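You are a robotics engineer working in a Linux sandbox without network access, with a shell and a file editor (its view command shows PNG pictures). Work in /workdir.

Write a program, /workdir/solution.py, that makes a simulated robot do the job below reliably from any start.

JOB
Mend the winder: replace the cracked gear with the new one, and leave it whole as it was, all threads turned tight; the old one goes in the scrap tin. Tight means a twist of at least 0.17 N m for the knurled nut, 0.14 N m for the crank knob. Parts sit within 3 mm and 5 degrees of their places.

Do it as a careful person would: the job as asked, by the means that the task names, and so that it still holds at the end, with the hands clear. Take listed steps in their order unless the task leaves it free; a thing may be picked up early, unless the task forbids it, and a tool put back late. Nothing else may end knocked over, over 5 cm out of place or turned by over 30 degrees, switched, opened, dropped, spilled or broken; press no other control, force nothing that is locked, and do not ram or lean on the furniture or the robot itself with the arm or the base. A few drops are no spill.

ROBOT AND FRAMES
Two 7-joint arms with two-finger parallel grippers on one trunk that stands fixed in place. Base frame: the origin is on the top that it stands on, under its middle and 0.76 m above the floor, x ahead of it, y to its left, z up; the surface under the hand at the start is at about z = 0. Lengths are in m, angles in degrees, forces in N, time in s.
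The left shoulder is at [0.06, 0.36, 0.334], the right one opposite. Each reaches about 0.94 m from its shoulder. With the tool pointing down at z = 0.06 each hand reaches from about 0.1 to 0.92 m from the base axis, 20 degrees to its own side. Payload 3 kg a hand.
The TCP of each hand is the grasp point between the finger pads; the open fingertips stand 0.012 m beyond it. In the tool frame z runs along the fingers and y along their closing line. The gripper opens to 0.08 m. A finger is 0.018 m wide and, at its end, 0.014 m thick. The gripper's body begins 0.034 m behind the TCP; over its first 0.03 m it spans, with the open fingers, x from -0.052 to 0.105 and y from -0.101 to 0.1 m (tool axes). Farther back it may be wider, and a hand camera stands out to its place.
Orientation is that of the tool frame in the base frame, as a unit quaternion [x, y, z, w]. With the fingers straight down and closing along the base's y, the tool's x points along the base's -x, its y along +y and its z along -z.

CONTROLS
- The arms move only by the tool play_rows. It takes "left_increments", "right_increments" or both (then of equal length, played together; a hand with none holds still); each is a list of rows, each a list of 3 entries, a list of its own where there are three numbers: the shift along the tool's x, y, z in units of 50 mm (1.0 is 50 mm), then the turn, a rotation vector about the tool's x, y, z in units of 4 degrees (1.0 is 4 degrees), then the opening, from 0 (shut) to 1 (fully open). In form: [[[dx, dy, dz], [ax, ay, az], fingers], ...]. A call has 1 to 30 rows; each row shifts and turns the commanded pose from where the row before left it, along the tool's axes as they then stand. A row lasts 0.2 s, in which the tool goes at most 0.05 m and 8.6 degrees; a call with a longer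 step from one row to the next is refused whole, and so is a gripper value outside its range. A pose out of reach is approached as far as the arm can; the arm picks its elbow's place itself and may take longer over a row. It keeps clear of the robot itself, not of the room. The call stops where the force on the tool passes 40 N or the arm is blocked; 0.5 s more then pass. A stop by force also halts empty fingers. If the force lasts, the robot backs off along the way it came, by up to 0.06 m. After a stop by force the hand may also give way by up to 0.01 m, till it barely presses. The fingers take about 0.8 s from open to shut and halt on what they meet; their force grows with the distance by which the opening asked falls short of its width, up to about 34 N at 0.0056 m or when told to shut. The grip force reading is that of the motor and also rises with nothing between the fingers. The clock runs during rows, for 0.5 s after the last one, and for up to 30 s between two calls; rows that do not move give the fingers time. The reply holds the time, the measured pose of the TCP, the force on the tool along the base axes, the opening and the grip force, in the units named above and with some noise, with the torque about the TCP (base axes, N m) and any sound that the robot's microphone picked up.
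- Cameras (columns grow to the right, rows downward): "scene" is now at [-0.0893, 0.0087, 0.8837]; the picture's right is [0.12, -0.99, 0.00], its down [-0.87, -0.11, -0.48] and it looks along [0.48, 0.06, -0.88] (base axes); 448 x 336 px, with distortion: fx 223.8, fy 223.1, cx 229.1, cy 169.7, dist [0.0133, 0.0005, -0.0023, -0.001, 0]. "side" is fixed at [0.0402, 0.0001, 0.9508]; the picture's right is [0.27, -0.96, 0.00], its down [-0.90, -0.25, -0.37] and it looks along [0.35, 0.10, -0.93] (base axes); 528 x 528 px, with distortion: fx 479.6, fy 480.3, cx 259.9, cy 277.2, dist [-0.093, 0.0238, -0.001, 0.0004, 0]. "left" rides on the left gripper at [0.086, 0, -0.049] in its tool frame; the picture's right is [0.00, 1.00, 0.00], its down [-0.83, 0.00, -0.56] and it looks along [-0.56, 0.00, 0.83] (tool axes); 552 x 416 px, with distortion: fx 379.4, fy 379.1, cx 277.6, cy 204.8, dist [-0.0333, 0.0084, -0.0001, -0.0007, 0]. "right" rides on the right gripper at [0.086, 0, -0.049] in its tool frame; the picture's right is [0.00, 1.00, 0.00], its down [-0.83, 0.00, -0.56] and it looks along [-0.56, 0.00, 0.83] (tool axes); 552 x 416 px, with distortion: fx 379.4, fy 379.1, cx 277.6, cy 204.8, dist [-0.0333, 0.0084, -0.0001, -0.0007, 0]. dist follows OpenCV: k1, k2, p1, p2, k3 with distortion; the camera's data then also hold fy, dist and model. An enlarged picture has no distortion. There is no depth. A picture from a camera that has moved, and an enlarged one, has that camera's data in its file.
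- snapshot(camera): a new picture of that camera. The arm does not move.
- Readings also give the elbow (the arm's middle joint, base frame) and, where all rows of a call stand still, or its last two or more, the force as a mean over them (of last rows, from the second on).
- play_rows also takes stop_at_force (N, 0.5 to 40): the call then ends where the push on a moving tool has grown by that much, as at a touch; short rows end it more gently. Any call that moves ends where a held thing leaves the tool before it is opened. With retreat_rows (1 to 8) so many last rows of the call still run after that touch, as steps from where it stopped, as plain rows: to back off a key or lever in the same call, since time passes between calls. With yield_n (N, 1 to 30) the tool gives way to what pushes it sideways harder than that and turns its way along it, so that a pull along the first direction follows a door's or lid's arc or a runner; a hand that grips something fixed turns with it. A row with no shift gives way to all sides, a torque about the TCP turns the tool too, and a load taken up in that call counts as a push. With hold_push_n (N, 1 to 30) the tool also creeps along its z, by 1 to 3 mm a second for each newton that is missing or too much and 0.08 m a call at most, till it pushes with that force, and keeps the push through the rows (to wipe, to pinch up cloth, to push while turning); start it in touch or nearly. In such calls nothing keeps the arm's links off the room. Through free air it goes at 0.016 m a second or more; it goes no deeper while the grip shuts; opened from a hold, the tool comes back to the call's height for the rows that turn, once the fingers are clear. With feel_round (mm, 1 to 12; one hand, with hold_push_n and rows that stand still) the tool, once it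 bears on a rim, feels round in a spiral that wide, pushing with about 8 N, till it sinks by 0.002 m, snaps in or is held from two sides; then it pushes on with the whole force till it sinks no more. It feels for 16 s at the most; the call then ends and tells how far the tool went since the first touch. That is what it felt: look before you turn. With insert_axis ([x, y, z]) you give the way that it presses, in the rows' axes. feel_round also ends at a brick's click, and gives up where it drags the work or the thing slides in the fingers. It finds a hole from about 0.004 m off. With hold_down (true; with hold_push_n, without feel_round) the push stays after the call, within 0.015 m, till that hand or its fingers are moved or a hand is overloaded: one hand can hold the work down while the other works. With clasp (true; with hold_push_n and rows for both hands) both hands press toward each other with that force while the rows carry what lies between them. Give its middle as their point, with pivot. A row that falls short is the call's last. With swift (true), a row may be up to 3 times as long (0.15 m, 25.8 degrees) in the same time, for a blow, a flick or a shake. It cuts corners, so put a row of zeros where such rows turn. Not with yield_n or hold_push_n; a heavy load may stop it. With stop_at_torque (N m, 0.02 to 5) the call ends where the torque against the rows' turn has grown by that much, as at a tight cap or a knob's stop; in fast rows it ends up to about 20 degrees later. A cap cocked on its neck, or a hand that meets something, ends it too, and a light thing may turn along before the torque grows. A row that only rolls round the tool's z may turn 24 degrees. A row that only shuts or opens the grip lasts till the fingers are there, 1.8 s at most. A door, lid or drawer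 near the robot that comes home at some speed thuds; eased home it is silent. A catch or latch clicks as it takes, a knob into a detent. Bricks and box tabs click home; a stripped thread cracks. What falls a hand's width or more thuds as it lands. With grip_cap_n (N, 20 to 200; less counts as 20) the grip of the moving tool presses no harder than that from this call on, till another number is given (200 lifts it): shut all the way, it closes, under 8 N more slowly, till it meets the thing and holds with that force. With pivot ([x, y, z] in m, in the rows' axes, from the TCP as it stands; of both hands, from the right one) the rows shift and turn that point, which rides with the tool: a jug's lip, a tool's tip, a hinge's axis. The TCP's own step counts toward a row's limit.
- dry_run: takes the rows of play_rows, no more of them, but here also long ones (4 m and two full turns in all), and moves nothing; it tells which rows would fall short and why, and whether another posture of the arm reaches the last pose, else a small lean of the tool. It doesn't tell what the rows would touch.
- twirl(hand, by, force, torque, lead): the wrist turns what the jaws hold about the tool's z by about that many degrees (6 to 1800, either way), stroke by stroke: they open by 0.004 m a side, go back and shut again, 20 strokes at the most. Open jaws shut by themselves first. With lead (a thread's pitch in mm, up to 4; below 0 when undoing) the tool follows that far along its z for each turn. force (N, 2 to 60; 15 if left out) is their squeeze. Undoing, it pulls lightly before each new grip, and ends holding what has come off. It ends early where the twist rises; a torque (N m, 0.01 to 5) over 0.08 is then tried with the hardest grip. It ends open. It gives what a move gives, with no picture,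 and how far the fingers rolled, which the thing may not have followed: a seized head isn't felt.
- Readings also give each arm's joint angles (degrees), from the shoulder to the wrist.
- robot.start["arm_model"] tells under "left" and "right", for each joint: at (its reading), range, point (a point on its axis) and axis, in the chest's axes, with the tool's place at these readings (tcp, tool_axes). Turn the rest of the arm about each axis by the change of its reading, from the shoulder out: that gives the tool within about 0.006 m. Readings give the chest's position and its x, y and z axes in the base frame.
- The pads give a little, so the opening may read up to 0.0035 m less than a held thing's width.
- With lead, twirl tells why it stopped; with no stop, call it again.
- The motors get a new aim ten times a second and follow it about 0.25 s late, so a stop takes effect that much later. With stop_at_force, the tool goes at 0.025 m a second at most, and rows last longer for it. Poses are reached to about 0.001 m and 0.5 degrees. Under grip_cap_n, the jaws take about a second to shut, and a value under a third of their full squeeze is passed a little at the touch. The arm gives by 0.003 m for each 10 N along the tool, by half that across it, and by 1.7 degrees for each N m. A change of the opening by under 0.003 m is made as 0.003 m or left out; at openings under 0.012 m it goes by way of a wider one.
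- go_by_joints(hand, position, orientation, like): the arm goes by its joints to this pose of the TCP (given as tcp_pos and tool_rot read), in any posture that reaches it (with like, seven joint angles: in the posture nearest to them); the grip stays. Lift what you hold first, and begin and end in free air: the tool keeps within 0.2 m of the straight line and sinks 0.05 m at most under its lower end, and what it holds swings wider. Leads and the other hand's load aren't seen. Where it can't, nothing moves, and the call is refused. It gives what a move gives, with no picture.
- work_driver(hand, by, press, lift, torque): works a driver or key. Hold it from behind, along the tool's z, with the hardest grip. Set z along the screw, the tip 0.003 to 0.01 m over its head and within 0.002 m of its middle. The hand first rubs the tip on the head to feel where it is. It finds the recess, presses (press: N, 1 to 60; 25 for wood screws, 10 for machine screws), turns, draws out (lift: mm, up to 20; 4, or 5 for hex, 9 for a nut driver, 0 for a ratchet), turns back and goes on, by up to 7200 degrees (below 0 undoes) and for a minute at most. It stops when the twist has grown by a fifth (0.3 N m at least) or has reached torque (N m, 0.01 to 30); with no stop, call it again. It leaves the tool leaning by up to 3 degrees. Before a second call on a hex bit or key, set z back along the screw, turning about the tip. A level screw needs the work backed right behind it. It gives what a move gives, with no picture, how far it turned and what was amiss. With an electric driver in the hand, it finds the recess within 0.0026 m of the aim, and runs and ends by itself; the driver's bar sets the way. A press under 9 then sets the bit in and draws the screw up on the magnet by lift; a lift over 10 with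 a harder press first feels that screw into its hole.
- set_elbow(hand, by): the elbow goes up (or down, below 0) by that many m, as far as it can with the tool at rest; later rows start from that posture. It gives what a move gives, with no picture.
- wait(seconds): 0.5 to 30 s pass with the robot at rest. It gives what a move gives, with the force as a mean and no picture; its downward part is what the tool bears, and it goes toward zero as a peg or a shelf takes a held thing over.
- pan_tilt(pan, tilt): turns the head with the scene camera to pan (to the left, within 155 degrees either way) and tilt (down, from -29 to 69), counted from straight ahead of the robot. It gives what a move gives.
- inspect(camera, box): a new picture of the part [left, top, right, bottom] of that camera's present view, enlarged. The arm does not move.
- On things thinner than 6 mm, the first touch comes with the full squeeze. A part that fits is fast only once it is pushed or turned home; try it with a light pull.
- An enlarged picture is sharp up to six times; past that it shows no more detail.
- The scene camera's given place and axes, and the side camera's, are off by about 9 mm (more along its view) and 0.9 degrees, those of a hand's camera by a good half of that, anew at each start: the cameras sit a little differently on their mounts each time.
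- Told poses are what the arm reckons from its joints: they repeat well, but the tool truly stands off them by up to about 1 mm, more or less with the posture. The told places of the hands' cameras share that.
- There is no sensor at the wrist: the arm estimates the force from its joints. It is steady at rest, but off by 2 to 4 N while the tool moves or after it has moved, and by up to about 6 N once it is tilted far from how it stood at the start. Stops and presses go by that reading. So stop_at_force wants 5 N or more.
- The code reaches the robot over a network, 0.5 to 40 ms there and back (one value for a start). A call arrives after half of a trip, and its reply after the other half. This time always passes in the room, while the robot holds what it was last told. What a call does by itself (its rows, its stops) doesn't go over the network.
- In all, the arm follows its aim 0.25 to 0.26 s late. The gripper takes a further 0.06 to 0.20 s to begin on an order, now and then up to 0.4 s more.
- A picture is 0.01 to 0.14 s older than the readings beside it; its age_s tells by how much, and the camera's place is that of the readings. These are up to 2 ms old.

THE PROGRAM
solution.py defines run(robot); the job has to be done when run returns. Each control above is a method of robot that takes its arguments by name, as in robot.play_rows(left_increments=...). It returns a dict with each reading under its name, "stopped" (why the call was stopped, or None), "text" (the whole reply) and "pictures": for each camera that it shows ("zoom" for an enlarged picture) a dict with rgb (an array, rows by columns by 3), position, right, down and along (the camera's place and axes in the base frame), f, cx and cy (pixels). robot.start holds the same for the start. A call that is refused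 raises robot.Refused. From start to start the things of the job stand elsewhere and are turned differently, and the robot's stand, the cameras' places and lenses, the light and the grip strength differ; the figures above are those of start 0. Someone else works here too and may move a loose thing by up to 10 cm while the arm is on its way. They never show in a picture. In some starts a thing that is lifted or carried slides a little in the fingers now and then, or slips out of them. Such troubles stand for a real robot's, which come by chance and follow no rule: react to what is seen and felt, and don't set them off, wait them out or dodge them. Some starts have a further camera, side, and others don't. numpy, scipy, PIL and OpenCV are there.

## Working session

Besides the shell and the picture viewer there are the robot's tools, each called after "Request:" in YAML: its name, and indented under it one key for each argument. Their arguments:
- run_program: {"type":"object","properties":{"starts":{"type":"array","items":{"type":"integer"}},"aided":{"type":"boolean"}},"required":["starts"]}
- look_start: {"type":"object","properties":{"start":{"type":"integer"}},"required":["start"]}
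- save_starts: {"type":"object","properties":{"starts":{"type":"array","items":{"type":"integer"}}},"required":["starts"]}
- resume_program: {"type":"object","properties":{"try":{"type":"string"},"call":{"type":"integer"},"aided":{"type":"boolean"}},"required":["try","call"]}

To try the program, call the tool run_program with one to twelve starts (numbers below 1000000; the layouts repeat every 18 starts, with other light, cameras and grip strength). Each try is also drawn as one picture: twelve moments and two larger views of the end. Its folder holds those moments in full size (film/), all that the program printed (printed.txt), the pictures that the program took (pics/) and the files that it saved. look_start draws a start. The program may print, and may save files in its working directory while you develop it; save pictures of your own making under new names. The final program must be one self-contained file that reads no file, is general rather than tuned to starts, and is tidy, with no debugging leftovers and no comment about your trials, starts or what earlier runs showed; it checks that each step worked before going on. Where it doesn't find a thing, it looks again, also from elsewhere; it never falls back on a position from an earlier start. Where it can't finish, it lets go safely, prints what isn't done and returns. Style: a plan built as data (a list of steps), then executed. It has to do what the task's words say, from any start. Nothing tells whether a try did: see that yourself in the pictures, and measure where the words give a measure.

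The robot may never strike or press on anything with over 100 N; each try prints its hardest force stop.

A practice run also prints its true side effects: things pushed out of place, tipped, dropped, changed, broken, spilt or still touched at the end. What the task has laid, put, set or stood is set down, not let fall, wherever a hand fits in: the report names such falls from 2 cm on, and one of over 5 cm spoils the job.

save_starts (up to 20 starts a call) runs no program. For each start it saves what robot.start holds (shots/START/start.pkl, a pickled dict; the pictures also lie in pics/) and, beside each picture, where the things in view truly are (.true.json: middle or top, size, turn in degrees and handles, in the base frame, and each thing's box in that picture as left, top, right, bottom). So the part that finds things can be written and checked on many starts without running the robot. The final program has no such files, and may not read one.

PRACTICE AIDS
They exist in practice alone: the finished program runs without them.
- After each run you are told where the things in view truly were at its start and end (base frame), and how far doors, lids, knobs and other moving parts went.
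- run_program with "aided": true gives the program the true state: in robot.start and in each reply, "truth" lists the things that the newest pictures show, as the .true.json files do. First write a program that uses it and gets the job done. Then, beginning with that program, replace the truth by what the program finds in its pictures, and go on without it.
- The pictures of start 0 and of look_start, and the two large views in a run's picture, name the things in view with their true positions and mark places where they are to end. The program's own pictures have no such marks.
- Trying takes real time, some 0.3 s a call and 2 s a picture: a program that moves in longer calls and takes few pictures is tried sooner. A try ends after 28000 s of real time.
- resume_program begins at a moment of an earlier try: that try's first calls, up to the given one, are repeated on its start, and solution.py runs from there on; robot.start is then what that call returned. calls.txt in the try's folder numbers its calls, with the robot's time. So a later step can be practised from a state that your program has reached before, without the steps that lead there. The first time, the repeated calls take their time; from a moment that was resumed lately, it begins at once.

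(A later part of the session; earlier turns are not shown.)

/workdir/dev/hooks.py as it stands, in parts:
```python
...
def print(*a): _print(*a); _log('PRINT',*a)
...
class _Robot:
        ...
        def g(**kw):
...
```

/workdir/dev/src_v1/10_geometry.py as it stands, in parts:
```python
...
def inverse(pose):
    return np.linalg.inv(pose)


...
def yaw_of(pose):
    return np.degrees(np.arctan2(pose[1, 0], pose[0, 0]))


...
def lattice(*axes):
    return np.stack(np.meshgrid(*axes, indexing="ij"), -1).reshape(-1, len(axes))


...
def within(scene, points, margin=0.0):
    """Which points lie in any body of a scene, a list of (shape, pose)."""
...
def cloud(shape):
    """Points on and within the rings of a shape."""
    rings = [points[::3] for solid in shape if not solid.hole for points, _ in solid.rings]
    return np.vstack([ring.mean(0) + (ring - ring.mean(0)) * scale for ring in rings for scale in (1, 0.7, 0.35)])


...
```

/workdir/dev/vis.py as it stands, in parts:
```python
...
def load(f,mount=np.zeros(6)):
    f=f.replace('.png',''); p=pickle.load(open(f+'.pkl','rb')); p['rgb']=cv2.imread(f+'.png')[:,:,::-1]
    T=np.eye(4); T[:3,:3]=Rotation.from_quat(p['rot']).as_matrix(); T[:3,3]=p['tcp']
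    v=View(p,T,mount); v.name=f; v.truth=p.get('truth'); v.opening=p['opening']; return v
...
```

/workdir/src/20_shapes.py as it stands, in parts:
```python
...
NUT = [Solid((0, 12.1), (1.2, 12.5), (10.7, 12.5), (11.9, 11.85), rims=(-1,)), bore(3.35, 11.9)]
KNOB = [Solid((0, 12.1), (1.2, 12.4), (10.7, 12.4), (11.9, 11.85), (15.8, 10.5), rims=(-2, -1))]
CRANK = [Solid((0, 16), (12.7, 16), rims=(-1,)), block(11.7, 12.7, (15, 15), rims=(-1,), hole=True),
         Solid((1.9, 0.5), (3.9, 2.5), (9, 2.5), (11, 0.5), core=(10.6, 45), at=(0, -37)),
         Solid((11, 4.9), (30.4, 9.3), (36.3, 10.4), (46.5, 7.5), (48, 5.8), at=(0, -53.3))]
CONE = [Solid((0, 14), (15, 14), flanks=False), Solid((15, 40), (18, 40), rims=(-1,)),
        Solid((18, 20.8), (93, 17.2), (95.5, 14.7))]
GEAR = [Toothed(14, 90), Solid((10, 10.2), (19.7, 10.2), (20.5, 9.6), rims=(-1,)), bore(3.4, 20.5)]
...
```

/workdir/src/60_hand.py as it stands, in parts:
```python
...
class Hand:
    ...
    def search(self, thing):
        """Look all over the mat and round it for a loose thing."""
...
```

```bash
cd /workdir && cat > dev/t9.py <<'E'
exec(open('/workdir/dev/vis.py').read())
import re
# pull tests
for run in sorted(glob.glob('runs/021_start*')):
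    L=open(run+'/log.txt').read().split('\n'); out=[]
    for a,b in zip(L,L[1:]):
        if 'play 2  at' in b and "'grip_cap_n': 200" in a:
            za,zb=[float(re.search(r'at \[([^\]]*)\]',x).group(1).split()[2]) for x in (a,b)]
            fz=float(re.search(r' F \[([^\]]*)\]',b).group(1).split()[2]); out.append('%.1f/%.0f'%(zb-za,fz))
    s=pickle.load(open(run+'/state_05.pkl','rb')); m=inverse(s['things']['base']['pose'])@s['mat']
    p=pickle.load(open(run+'/001_cal.pkl','rb')); rgb=cv2.GaussianBlur(p['rgb'].astype(np.float32),(0,0),1.5)+1; bl=(rgb[...,2]/rgb[...,0]).ravel()
    print(run[-7:],' '.join(out),'| mat',(m[:2,3]*1000).round(),round(yaw_of(m),1),(s['mat_half']*1000).round(),'blue',np.percentile(bl[bl>1.2],[25,50,75]).round(2))
from scipy.spatial import ConvexHull
for name,shape in dict(NUT=NUT,KNOB=KNOB,CRANK=CRANK,CONE=CONE,GEAR=GEAR).items():
    c=cloud(shape); g=lattice(*[np.arange(lo,hi,0.001) for lo,hi in zip(c.min(0),c.max(0))]); com=g[within([(shape,np.eye(4))],g)].mean(0)
    H=c[ConvexHull(c).vertices]-com; res=[]
    for d in Rotation.random(150,random_state=0).apply([0,0,1]):
        for st in (0.05,0.02,0.01,0.004):
            for _ in range(60):
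                D=d+np.r_[np.zeros((1,3)),np.random.randn(24,3)*st]; D/=np.linalg.norm(D,axis=1,keepdims=True); k=(-(H@D.T).min(0)).argmin(); d=D[k]
        res.append(d if name=='CRANK' else np.array([np.hypot(*d[:2]),0,d[2]]))
    res=np.array(res); seen=[]
    for d in res:
        if all(d@e<0.99 for e in seen): seen.append(d); print(name,'com',(com*1e3).round(1),'up',d.round(2),'tilt %.0f'%np.degrees(np.arccos(d[2])),'share %.2f'%np.mean(res@d>0.99))
E
python3 dev/t9.py
```

```text
_start1 0.1/-9 3.2/-2 0.1/-8 0.0/-8 3.8/-2 0.0/-7 0.0/-6 0.0/-6 2.7/-1 | mat [16. -3.] 0.1 [161. 352.] blue [1.64 1.71 1.74]
start10 0.0/-7 3.1/0 0.1/-8 0.1/-13 2.8/-1 0.0/-7 0.0/-7 0.0/-7 0.0/-5 3.2/-0 | mat [18.  4.] -1.0 [158. 353.] blue [1.54 1.59 1.63]
start12 0.0/-7 0.0/-10 3.3/0 0.0/-12 0.0/-9 4.2/0 0.0/-4 0.0/-7 0.1/-4 0.0/-7 2.3/-2 2.5/0 2.7/0 | mat [16. -1.] 0.6 [164. 359.] blue [1.62 1.74 1.79]
start13 0.0/-8 3.6/1 0.0/-8 0.1/-11 3.2/1 0.0/-7 0.0/-5 0.0/-4 3.0/-0 | mat [18. -0.] 0.4 [163. 357.] blue [1.59 1.71 1.76]
start15 0.0/-10 2.5/-0 3.3/-2 0.0/-14 0.0/-12 4.0/-2 0.0/-6 0.0/-7 0.0/-8 2.8/-3 | mat [16. -2.] 1.6 [160. 352.] blue [1.51 1.58 1.65]
start16 0.1/-10 0.1/-11 3.0/-3 0.0/-12 0.0/-9 2.8/-2 0.0/-6 0.0/-7 0.0/-7 0.1/-8 2.2/-2 2.5/-1 2.9/-2 | mat [15. -1.] 0.1 [159. 350.] blue [1.51 1.56 1.61]
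start17 0.0/-12 0.0/-10 3.9/-2 0.1/-14 0.1/-13 3.6/0 0.0/-7 0.0/-7 0.0/-7 0.0/-8 2.8/-2 | mat [15.  0.] -0.7 [157. 348.] blue [1.53 1.65 1.71]
_start2 2.8/-2 0.0/-10 0.0/-9 3.5/-2 0.0/-10 0.0/-7 -0.1/-7 0.4/-10 3.3/-4 | mat [18.  2.] 0.8 [159. 348.] blue [1.43 1.48 1.53]
_start3 0.0/-9 0.0/-9 3.3/-0 0.0/-13 3.0/-2 0.1/-8 0.0/-8 0.0/-5 0.0/-9 3.0/-2 | mat [20.  2.] 0.8 [160. 351.] blue [1.67 1.74 1.79]
_start4 3.2/0 0.0/-9 2.9/-0 0.0/-6 0.0/-5 0.0/-4 0.0/-4 3.4/0 | mat [20. -7.] 0.6 [161. 350.] blue [1.55 1.61 1.64]
_start6 0.1/-9 0.0/-9 3.2/-1 | mat [21. -2.] -0.0 [157. 347.] blue [1.56 1.61 1.66]
_start9 0.1/-6 2.7/-1 0.0/-7 0.0/-7 4.3/0 0.1/-3 0.0/-3 0.0/-3 3.3/0 | mat [20. -3.] 1.2 [161. 354.] blue [1.61 1.68 1.72]
NUT com [-0. -0.  6.] up [1. 0. 0.] tilt 90 share 0.35
NUT com [-0. -0.  6.] up [ 0.  0. -1.] tilt 180 share 0.38
NUT com [-0. -0.  6.] up [0. 0. 1.] tilt 0 share 0.27
KNOB com [0.  0.  7.7] up [1. 0. 0.] tilt 90 share 0.34
KNOB com [0.  0.  7.7] up [ 0.  0. -1.] tilt 180 share 0.27
KNOB com [0.  0.  7.7] up [0. 0. 1.] tilt 0 share 0.24
KNOB com [0.  0.  7.7] up [ 0.94  0.   -0.35] tilt 110 share 0.15
CRANK com [ -0.  -27.4  14.8] up [0.99 0.14 0.06] tilt 87 share 0.42
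CRANK com [ -0.  -27.4  14.8] up [-0.    0.04  1.  ] tilt 2 share 0.19
CRANK com [ -0.  -27.4  14.8] up [-0.99  0.14  0.06] tilt 87 share 0.29
CRANK com [ -0.  -27.4  14.8] up [-0.02 -0.49 -0.87] tilt 151 share 0.05
CRANK com [ -0.  -27.4  14.8] up [ 0.17 -0.47 -0.86] tilt 150 share 0.03
CRANK com [ -0.  -27.4  14.8] up [-0.21 -0.47 -0.86] tilt 149 share 0.03
CONE com [-0.  -0.  46.9] up [ 0.96  0.   -0.29] tilt 107 share 0.79
CONE com [-0.  -0.  46.9] up [0.5  0.   0.87] tilt 30 share 0.18
CONE com [-0.  -0.  46.9] up [ 0.  0. -1.] tilt 180 share 0.02
CONE com [-0.  -0.  46.9] up [0. 0. 1.] tilt 0 share 0.01
GEAR com [-0.  -0.   6.8] up [0. 0. 1.] tilt 0 share 0.34
GEAR com [-0.  -0.   6.8] up [ 0.  0. -1.] tilt 180 share 0.49
GEAR com [-0.  -0.   6.8] up [1. 0. 0.] tilt 90 share 0.17
```

```bash
cd /workdir && ls src dev && wc -l src/*.py && cat src/10*.py src/20*.py
```

```text
dev:
build.sh
dims.py
e1.py
e10.py
e11.py
e12.py
e2.py
e3.py
e4.py
e5.py
e6.py
e7.py
e8.py
e9.py
fk.py
geo.py
hooks.py
lg.sh
lib0.py
lib1.py
mont.py
mount0.npy
mount8.npy
src_v0
src_v1
t1.py
t2.py
t3.py
t4.py
t5.py
t6.py
t7.py
t8.py
t9.py
vis.py
x1.py

src:
10_geometry.py
20_shapes.py
30_vision.py
40_arm.py
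50_bench.py
60_hand.py
70_steps.py
  247 src/10_geometry.py
  111 src/20_shapes.py
  254 src/30_vision.py
  124 src/40_arm.py
   49 src/50_bench.py
  321 src/60_hand.py
  303 src/70_steps.py
 1409 total
"""Mend the wool winder: take it apart, change the cracked gear and build it up again.

The right hand does the work. Every part is found by fitting the edges of its shape to pictures
from the hand's camera, whose mount is first calibrated on the winder itself. Shapes are given in
millimetres; all else is in metres, degrees and newtons.
"""
from dataclasses import dataclass

import cv2
import numpy as np
from scipy.optimize import least_squares
from scipy.spatial.transform import Rotation

MM = 0.001
UP = np.array([0.0, 0.0, 1.0])


class Trouble(Exception):
    """A step did not go as it should."""


# ---------------------------------------------------------------- frames

def frame(x=0.0, y=0.0, z=0.0, yaw=0.0):
    pose = np.eye(4)
    pose[:3, :3] = Rotation.from_euler("z", yaw, degrees=True).as_matrix()
    pose[:3, 3] = x, y, z
    return pose


def moved(pose, points):
    return np.asarray(points) @ pose[:3, :3].T + pose[:3, 3]


def nudged(pose, change, about=(0.0, 0.0, 0.0)):
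    """The pose shifted by change[:3] and turned by change[3:] (degrees) about a point, in its own axes."""
    step = np.eye(4)
    step[:3, :3] = Rotation.from_rotvec(change[3:], degrees=True).as_matrix()
    step[:3, 3] = about - step[:3, :3] @ about + change[:3]
    return pose @ step


def inverse(pose):
    return np.linalg.inv(pose)


def place_of(pose):
    return pose[:3, 3].copy()


def yaw_of(pose):
    return np.degrees(np.arctan2(pose[1, 0], pose[0, 0]))


def lean_of(pose):
    return np.degrees(np.arccos(np.clip(pose[2, 2], -1, 1)))


def wrapped(angle, period=360.0):
    return (angle + period / 2) % period - period / 2


def apart(one, other):
    """The level distance between two poses."""
    return np.linalg.norm(one[:2, 3] - other[:2, 3])


def change_between(one, other):
    """The shift and the turn that nudge one pose onto another."""
    step = inverse(one) @ other
    return step[:3, 3], Rotation.from_matrix(step[:3, :3]).as_rotvec(degrees=True)


def lattice(*axes):
    return np.stack(np.meshgrid(*axes, indexing="ij"), -1).reshape(-1, len(axes))


# ---------------------------------------------------------------- shapes

def polar(radii, angles):
    return np.stack([radii * np.cos(np.radians(angles)), radii * np.sin(np.radians(angles))], -1)


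AROUND = polar(1.0, (np.arange(0, 360, 90)[:, None] + np.linspace(0.01, 89.99, 31)).ravel())


class Solid:
    """An upright body: an oblong core, or just an axis, padded by a radius that changes with height.

    levels are (height, radius) from the bottom up. rims are the levels that show as edges, flanks
    tells whether the silhouette does, and a hole has edges but no substance.
    """

    def __init__(self, *levels, core=(0, 0), at=(0, 0), rims=(), flanks=True, hole=False):
        self.heights, self.radii = np.array(levels, float).T * MM
        self.half, self.at = np.array(core) * MM / 2, np.array(at) * MM
        self.rims, self.flanks, self.hole = [k % len(levels) for k in rims], flanks and not hole, hole
        self.rings = [self.ring(height, radius, 0.8 * MM) for height, radius in zip(self.heights, self.radii)]

    def outline(self, radius):
        return np.sign(AROUND) * self.half + AROUND * radius

    def beyond(self, flat):
        """How far level points lie outside the core."""
        over = np.abs(flat) - self.half
        return np.linalg.norm(np.maximum(over, 0), axis=1) + np.minimum(over.max(1), 0)

    def ring(self, height, radius, spacing):
        """Evenly spaced points round the body at one level, and the ring's direction at each."""
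        outline = self.outline(radius)
        sides = np.roll(outline, -1, 0) - outline
        lengths = np.linalg.norm(sides, axis=1)
        ends = np.cumsum(lengths)
        count = int(np.clip(ends[-1] / spacing, 16, 300))
        marks = (np.arange(count) + 0.5) / count * ends[-1]
        side = np.searchsorted(ends, marks)
        ways = sides[side] / lengths[side, None]
        points = outline[side] + ways * (marks - ends[side] + lengths[side])[:, None] + self.at
        return np.c_[points, np.full(count, height)], np.c_[ways, np.zeros(count)]

    def holds(self, points, margin=0.0):
        """Which points lie in the body, grown by margin."""
        flat, height = points[:, :2] - self.at, points[:, 2]
        inside = (height > self.heights[0] - margin) & (height < self.heights[-1] + margin) & (not self.hole)
        inside[inside] = self.beyond(flat[inside]) < np.interp(height[inside], self.heights, self.radii) + margin
        return inside

    def edges(self, eye):
        """Points and directions of the rims, and of the silhouette as seen from eye."""
        found = [self.rings[k] for k in self.rims]
        if not self.flanks:
            return found
        rises, flares = np.r_[0, np.diff(self.heights), 0], np.r_[1, np.diff(self.radii), -1]

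        def facing(band, points, outward):
            sight = eye - points
            return (sight[:, :2] * outward).sum(1) * rises[band] > sight[:, 2] * flares[band]

        for k, (points, ways) in enumerate(self.rings):
            outward = ways[:, 1::-1] * [1, -1]
            turns = (facing(k, points, outward) != facing(k + 1, points, outward)) & (k not in self.rims)
            found.append((points[turns], ways[turns]))
        outlines = [np.c_[self.outline(radius) + self.at, np.full(len(AROUND), height)]
                    for height, radius in zip(self.heights, self.radii)]
        for band, (low, high) in enumerate(zip(outlines, outlines[1:]), 1):
            front = facing(band, low, AROUND)
            for k in np.flatnonzero(front != np.roll(front, 1)):
                rise = high[k] - low[k]
                count = int(np.clip(np.linalg.norm(rise) / (0.8 * MM), 1, 50))
                found.append((low[k] + rise * ((np.arange(count) + 0.5) / count)[:, None],
                              np.tile(rise / np.linalg.norm(rise), (count, 1))))
        return found


class Toothed(Solid):
    """A gear's disc, with a tooth at the given angle."""

    def __init__(self, count, angle):
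        radii = (1.75 * count + np.array([-3.9, 0.2, 3.2])) * MM
        spans = np.degrees(np.array([6.1, 4.4, 1.9]) * MM / radii) / 2
        self.angles = (angle + np.arange(count)[:, None] * 360 / count + np.r_[-spans, spans[::-1]]).ravel()
        self.reaches = np.tile(np.r_[radii, radii[::-1]], count)
        super().__init__((0, 0), (10, 0), rims=(0, 1), flanks=False)

    def outline(self, radius):
        return polar(self.reaches, self.angles)

    def beyond(self, flat):
        angles = np.degrees(np.arctan2(flat[:, 1], flat[:, 0]))
        return np.hypot(*flat.T) - np.interp(angles, self.angles, self.reaches, period=360)


class Placed:
    """A shape set at a pose within a larger shape."""

    def __init__(self, shape, pose):
        self.shape, self.pose = shape, pose

    def holds(self, points, margin=0.0):
        return within([(self.shape, self.pose)], points, margin)

    def edges(self, eye):
        local = moved(inverse(self.pose), eye)
        return [(moved(self.pose, points), ways @ self.pose[:3, :3].T)
                for solid in self.shape for points, ways in solid.edges(local)]


def block(low, high, core, **options):
    return Solid((low, 0), (high, 0), core=core, **options)


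def bore(radius, height, at=(0, 0)):
    return Solid((height - 1, radius), (height, radius), at=at, rims=(-1,), hole=True)


def within(scene, points, margin=0.0):
    """Which points lie in any body of a scene, a list of (shape, pose)."""
    inside = np.zeros(len(points), bool)
    for shape, pose in scene:
        local = moved(inverse(pose), points)
        for solid in shape:
            inside |= solid.holds(local, margin)
    return inside


def cloud(shape):
    """Points on and within the rings of a shape."""
    rings = [points[::3] for solid in shape if not solid.hole for points, _ in solid.rings]
    return np.vstack([ring.mean(0) + (ring - ring.mean(0)) * scale for ring in rings for scale in (1, 0.7, 0.35)])


def radius_of(shape):
    return np.hypot(*cloud(shape)[:, :2].T).max()


def is_round(shape):
    return not any(isinstance(solid, Toothed) or solid.half.any() or solid.at.any() for solid in shape)


def bands(scene):
    """The corner points of convex slices that together make up a scene."""
    return [moved(pose, np.vstack([low[0], high[0]])) for shape, pose in scene for solid in shape
            if not solid.hole for low, high in zip(solid.rings, solid.rings[1:])]


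def disc(radius):
    return cv2.getStructuringElement(cv2.MORPH_ELLIPSE, (2 * radius + 1,) * 2)


class Relief:
    """How high a scene stands over each millimetre of the bench, with its bodies grown by margin."""

    CORNER, SIZE = np.array([0.0, -0.7]), np.array([900, 1400])

    def __init__(self, scene, floor, margin):
        heights = np.zeros(self.SIZE[::-1], np.float32)
        for band in sorted(bands(scene), key=lambda band: band[:, 2].max()):
            cv2.fillConvexPoly(heights, cv2.convexHull(self.cells(band)), float(band[:, 2].max() + margin))
        self.heights = np.maximum(cv2.dilate(heights, disc(round(margin / MM))), floor)

    def cells(self, points):
        return np.clip(np.rint((points[:, :2] - self.CORNER) / MM), 0, self.SIZE - 1).astype(np.int32)

    def depth(self, points):
        """How far the worst of some points lies under the relief."""
        column, row = self.cells(points).T
        return (self.heights[row, column] - points[:, 2]).max()


# ---------------------------------------------------------------- the things

def stud(height, tip=2.0):
    return [Solid((0, 3), (height - 1.6, 3), (height, tip), rims=(-1,))]


def shafted(teeth):
    return [Toothed(teeth, 0), Solid((10, 10.5), (31.5, 10.5), (32, 10), rims=(-1,)),
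            Solid((32, 0.3), (44.8, 0.3), core=(13.4, 13.4), rims=(-1,))]


def fingers(opening):
    return [block(low, high, (width, thick), at=(0, side * (opening / MM + thick) / 2))
            for side in (-1, 1) for low, high, width, thick in ((-8, 12, 18, 14), (-34, -8, 20, 28))]


STUD_V, CRANK_V, IDLER_V, CONE_V = 132, -50, 21, 64

BASE = [Solid((0, 0.1), (0.4, 1.5), (1.5, 2.6), (3, 3), (13, 3), (14.5, 2.6), (15.6, 1.5), (16, 0.1), core=(109, 304)),
        Solid((16, 10), (38, 10), at=(0, -STUD_V), rims=(-1,)), Solid((16, 10), (38, 10), at=(0, STUD_V), rims=(-1,)),
        Solid((16, 2), (122, 2), at=(50, 145)), Solid((122, 2), (142, 2), core=(0, 16), at=(50, 145), flanks=False)]
PLATE = [block(0, 10, (36, 296), rims=(0, 1)), bore(11.3, 10, (0, CRANK_V)), bore(11.3, 10, (0, CONE_V)),
         bore(3.75, 10, (0, -STUD_V)), bore(3.75, 10, (0, STUD_V))]
NUT = [Solid((0, 12.1), (1.2, 12.5), (10.7, 12.5), (11.9, 11.85), rims=(-1,)), bore(3.35, 11.9)]
KNOB = [Solid((0, 12.1), (1.2, 12.4), (10.7, 12.4), (11.9, 11.85), (15.8, 10.5), rims=(-2, -1))]
CRANK = [Solid((0, 16), (12.7, 16), rims=(-1,)), block(11.7, 12.7, (15, 15), rims=(-1,), hole=True),
         Solid((1.9, 0.5), (3.9, 2.5), (9, 2.5), (11, 0.5), core=(10.6, 45), at=(0, -37)),
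         Solid((11, 4.9), (30.4, 9.3), (36.3, 10.4), (46.5, 7.5), (48, 5.8), at=(0, -53.3))]
CONE = [Solid((0, 14), (15, 14), flanks=False), Solid((15, 40), (18, 40), rims=(-1,)),
        Solid((18, 20.8), (93, 17.2), (95.5, 14.7))]
GEAR = [Toothed(14, 90), Solid((10, 10.2), (19.7, 10.2), (20.5, 9.6), rims=(-1,)), bore(3.4, 20.5)]
TIN = [Solid((0, 8.6), (3, 11.6), (18.3, 12.4), (20.3, 11.4), core=(76.8, 76.8))]
BACKDROP = [block(0, 40, (300, 1400), at=(170, 0)), block(0, 270, (300, 1400), at=(195, 0))]
HAND = [block(-64, -34, (40, 202)), block(-140, -64, (58, 204)), block(-76, -40, (26, 34), at=(-39, 0)),
        block(-80, -62, (44, 30), at=(45, 0)), block(-80, -44, (42, 44), at=(84.5, 0))]


@dataclass
class Hold:
    """How the hand takes a part: the height (mm) at which it pinches, and the part's width there (mm).

    yaw and tilt are the hand's while the part is on the winder; a part that is not round
    there is keyed, and is taken that way wherever it lies.
    """
    height: float
    width: float
    yaw: float = 0.0
    tilt: float = 0.0
    keyed: bool = False


@dataclass
class Thread:
    """The twist that makes a part tight, and the yaws between which the hand has room to turn it."""
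    twist: float
    room: tuple = (0, 240)


@dataclass(eq=False)
class Thing:
    """Something on the bench.

    seat is where it sits on the winder (mm along it and above its foot), and turn how it is turned on
    its bearer; it fits there again after each period, and may have to be felt for within doubt. It goes
    entry mm deep on the bearer, and waits meanwhile at spot (mm across and along the winder, and the
    hand's yaw). It may lean by wobble where it stands.
    """
    name: str
    shape: list
    seat: tuple = None
    period: float = 360.0
    bearer: str = None
    hold: Hold = None
    entry: float = 0.0
    spot: tuple = None
    thread: Thread = None
    doubt: float = 0.0
    wobble: float = 0.1
    mounted: bool = True
    turn: float = 0.0
    pose: np.ndarray = None


def things_of_the_job():
    def gear(name, **more):
        return Thing(name, GEAR, (IDLER_V, 16), 360 / 14, "idler pin", Hold(18.5, 20, 90), 21, (-30, -220, 90),
                     doubt=12, **more)

    things = [
        Thing("base", BASE, (0, 0)),
        Thing("right stud", stud(21), (-STUD_V, 38)),
        Thing("left stud", stud(21), (STUD_V, 38)),
        Thing("crank pin", stud(11), (CRANK_V, 61)),
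        Thing("idler pin", stud(21, 1.5), (IDLER_V, 16)),
        Thing("large gear", shafted(26), (CRANK_V, 16)),
        Thing("small gear", [*shafted(10), bore(3.4, 44.8)], (CONE_V, 16)),
        gear("cracked gear"),
        gear("new gear", mounted=False),
        Thing("plate", PLATE, (0, 38), 360, "base", Hold(6.5, 35.7, 90, keyed=True), 24, (-103, 0, 90)),
        Thing("right nut", NUT, (-STUD_V, 48), 1, "right stud", Hold(7.5, 23.8), 11, (114, -172, 0), Thread(0.17)),
        Thing("left nut", NUT, (STUD_V, 48), 1, "left stud", Hold(8.2, 23.8, 15, -12), 11, (130, -42, 0),
              Thread(0.17, (-40, 70))),
        Thing("crank", CRANK, (CRANK_V, 48.5), 360, "large gear", Hold(8.8, 30.2, 248, keyed=True), 24, (124, -106, 0),
              doubt=6, wobble=3),
        Thing("knob", KNOB, (CRANK_V, 62.4), 1, "crank pin", Hold(7, 23.8), 10, (150, -172, 0), Thread(0.14)),
        Thing("cone", CONE, (CONE_V, 48.7), 90, "small gear", Hold(71, 35.4), 13, (130, 92, 0), doubt=48),
        Thing("tin", TIN, period=90, mounted=False),
    ]
    return {thing.name: thing for thing in things}
```

```bash
cd /workdir; cat dev/build.sh; cat dev/hooks.py
```

```text
#!/bin/bash
# build.sh [stop-step] [resume-state] [extra.py]  (no args: dev build of the whole plan; "final": no hooks)
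cd /workdir
cat src/[1-9]*.py > solution.py
if [ "$1" != final ]; then cat dev/hooks.py >> solution.py; echo "STOP=${1:-99}; RESUME='${2:+/workdir/$2}'" >> solution.py; [ -n "$3" ] && cat $3 >> solution.py; fi
python3 -c "import ast;ast.parse(open('solution.py').read())" && wc -l solution.py


# ================================================================ dev hooks
import time as _time, pickle as _pickle, os as _os, sys as _sys
np.set_printoptions(suppress=True, linewidth=200, precision=2)
_T0=_time.time(); _S={'n':0,'t':0,'truth':{},'calls':0}
_print=print; _LOG=open('log.txt','a')
def _log(*a): _print('[%4.0f %4.0f c%d]'%(_time.time()-_T0,_S['t'],_S['calls']),*a,flush=True,file=_LOG)
def print(*a): _print(*a); _log('PRINT',*a)
def _show(T): return '%s y%.1f l%.1f'%(np.round(T[:3,3]*1000,1),yaw_of(T),lean_of(T))
def _st(s): return str(np.round(s*[1e3,1e3,1e3,1,1],1))
class _Robot:
    def __init__(s,r): s.r=r; s.start=r.start; s.Refused=r.Refused
    def __getattr__(s,k):
        f=getattr(s.r,k)
        def g(**kw):
            rep=f(**kw); _S['calls']+=1; _S['t']=rep.get('time',_S['t'])
            if rep.get('truth'): _S['truth']=rep['truth']
            if k=='dry_run':
                if 'every row' not in rep['text']: _log('  dry:',rep['text'][:160].replace('\n',' '))
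            elif k!='inspect':
                ks=[l[:110] for l in rep['text'].split('\n') if l and not l.startswith(('left_','right_','chest','head','time','right joints','left joints'))]
                if ks: _log('  TXT',ks)
            return rep
        return g
_play=Arm.play
def _p(self,free=True,**o):
    want=self.stance.copy(); n=len(self.rows)
    try: return _play(self,free,**o)
    finally:
        m=stance_of(self.tool); _log('  play',n,o if o else '','at',_st(m),'e',_st(m-want),'F',self.reading('contact_force'),'Mz',self.reading('moment')[2],'op',self.reading('opening'),self.reading('grip_force'),'J',self.reading('joint angles')[[0,2,6]].round())
Arm.play=_p
_refine=refine; _LAST=[]
def refine(views,shape,pose,freedom,*a):
    r=_refine(views,shape,pose,freedom,*a); _LAST.append((views[0],shape,pose,r)); del _LAST[:-3]; return r
def _save(tag,items):
    _S['n']+=1; v=items[-1][0]; name='%03d_%s'%(_S['n'],tag.replace(' ','_'))
    im=(255*(v.rgb[:,:,::-1]/255)**0.7).astype(np.uint8).copy()
    for j,(v_,shape,_,r) in enumerate(items):
        pts,_w=v_.edges(shape,r[0],500)
        for p in v.pixels(moved(r[0],pts)): cv2.circle(im,(int(p[0]*8),int(p[1]*8)),6,(0,255,0) if j==len(items)-1 else (255,0,255),-1,cv2.LINE_AA,3)
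    cv2.putText(im,name+' '+' '.join('%.2f'%i[3][1] for i in items),(3,16),0,0.55,(0,255,255),1); cv2.imwrite(name+'.jpg',im)
    _pickle.dump(dict(rgb=v.rgb.astype(np.uint8),focal=v.focal,centre=v.centre,lens=v.lens,told=v.told,tool=v.tool,pose=v.pose,fits=[(i[2],i[3]) for i in items],truth=_S['truth'],state=_state(_S['hand'])),open(name+'.pkl','wb'))
    return name
def _true(thing):
    key={'right nut':'knurled nut','left nut':'knurled nut','knob':'crank knob','plate':'bridge plate','cone':'winding cone','tin':'scrap tin'}.get(thing.name,thing.name)
    c=[t for t in _S['truth'] if t['name']==key]
    if not c or thing.pose is None: return ''
    t=min(c,key=lambda t:np.linalg.norm(np.array(t.get('centre',t.get('top')))[:2]-thing.pose[:2,3]))
    return 'TRUE %s y%s t%s %s'%(t.get('centre',t.get('top')),t.get('yaw'),t.get('tilt'),t.get('foot_top_z'))
_ex=Hand.examine
def _e(self,thing,*a,**k):
    del _LAST[:]; before=thing.pose; b0=self.bench.base.pose; t=_time.time(); ok=_ex(self,thing,*a,**k)
    name=_save(thing.name,list(_LAST)[-2:]); d=inverse(before)@thing.pose
    _log(name,'OK' if ok else 'NOT SEEN','sup',[round(float(i[3][1]),2) for i in _LAST],_show(thing.pose),'d',_show(d),'base d',_show(inverse(b0)@self.bench.base.pose)[:-5],_true(thing),'%.1fs'%(_time.time()-t))
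    return ok
Hand.examine=_e
_ga=Hand.gauge
def _g(self,view,part,guess,*a,**k):
    del _LAST[:]; r=_ga(self,view,part,guess,*a,**k); name=_save('hand '+part.name,list(_LAST)[-1:]); s,t=change_between(guess,r[0])
    _log(name,'sup %.2f'%r[1],'shift',s*1e3,'turn',t,_true(part)); return r
Hand.gauge=_g
_hs=Hand.has_slid
def _h(self):
    r=_hs(self); _log('SLID' if r else 'firm',self.held.name,'unmoved %.2f'%_LAST[-1][3][1]); return r
Hand.has_slid=_h
_scan=scan
def scan(view,thing,*a):
    t=_time.time(); r=_scan(view,thing,*a); name=_save('scan '+thing.name,[(view,thing.shape,f[0],f) for f in r[2::-1]]) if r else ''
    _log(name,[(_show(p)[:-5],round(float(s),2)) for p,s in r],'%.1fs'%(_time.time()-t)); return r
_cal=calibrate
def calibrate(views,shape,pose,reach):
    t=_time.time(); r=_cal(views,shape,pose,reach); _log('calib',len(views),r[0]*[1e3,1e3,1e3,1,1,1],_show(r[1]),'sup %.2f'%r[2],'%.1fs'%(_time.time()-t))
    if len(views)>4:
        for v in views:
            f=_refine([v],shape,r[1],np.array([.02,.02,.0001,.02,.02,.5])); _log('   ',_save('cal',[(v,shape,r[1],(r[1],f[1]))]),_show(inverse(r[1])@f[0]),'%.2f'%f[1])
    return r
_ft=felt_twist
def felt_twist(*a):
    r=_ft(*a); _log('TWIST %.2f'%r); return r
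def _state(hand):
    b=hand.bench
    return dict(things={n:{k:v for k,v in vars(t).items() if k in('pose','mounted','turn')} for n,t in b.things.items()},mat=b.mat,mat_half=b.mat_half,mount=hand.mount,held=hand.held.name if hand.held else None,in_hand=hand.in_hand,as_seen=hand.as_seen,stance=hand.arm.stance,aim=hand.arm.aim,opening=hand.arm.opening,calls=_S['calls'])
_attempt=attempt
def attempt(hand,step):
    _S['hand']=hand; k=PLAN.index(step)
    _pickle.dump(dict(_state(hand),camera=vars(hand.camera)),open('state_%02d.pkl'%k,'wb'))
    _log('=== STEP',k,describe(step)); return _attempt(hand,step)
_run=run
def run(robot):
    robot=_Robot(robot)
    if RESUME:
        s=_pickle.load(open(RESUME,'rb')); k=int(RESUME[-6:-4]); _S['calls']=s['calls']
        cam=View.__new__(View); vars(cam).update(s['camera']); hand=Hand.__new__(Hand)
        hand.robot,hand.bench,hand.arm,hand.camera=robot,Bench(),Arm(robot,'right'),cam
        hand.mount,hand.held,hand.in_hand,hand.as_seen=s['mount'],None,None,None
        for n,d in s['things'].items(): vars(hand.bench.things[n]).update(d)
        hand.bench.mat,hand.bench.mat_half=s['mat'],s['mat_half']; hand.arm.opening=s['opening']
        for step in PLAN[k:STOP]:
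            if not attempt(hand,step): break
        return
    del PLAN[STOP:]
    _run(robot)
```

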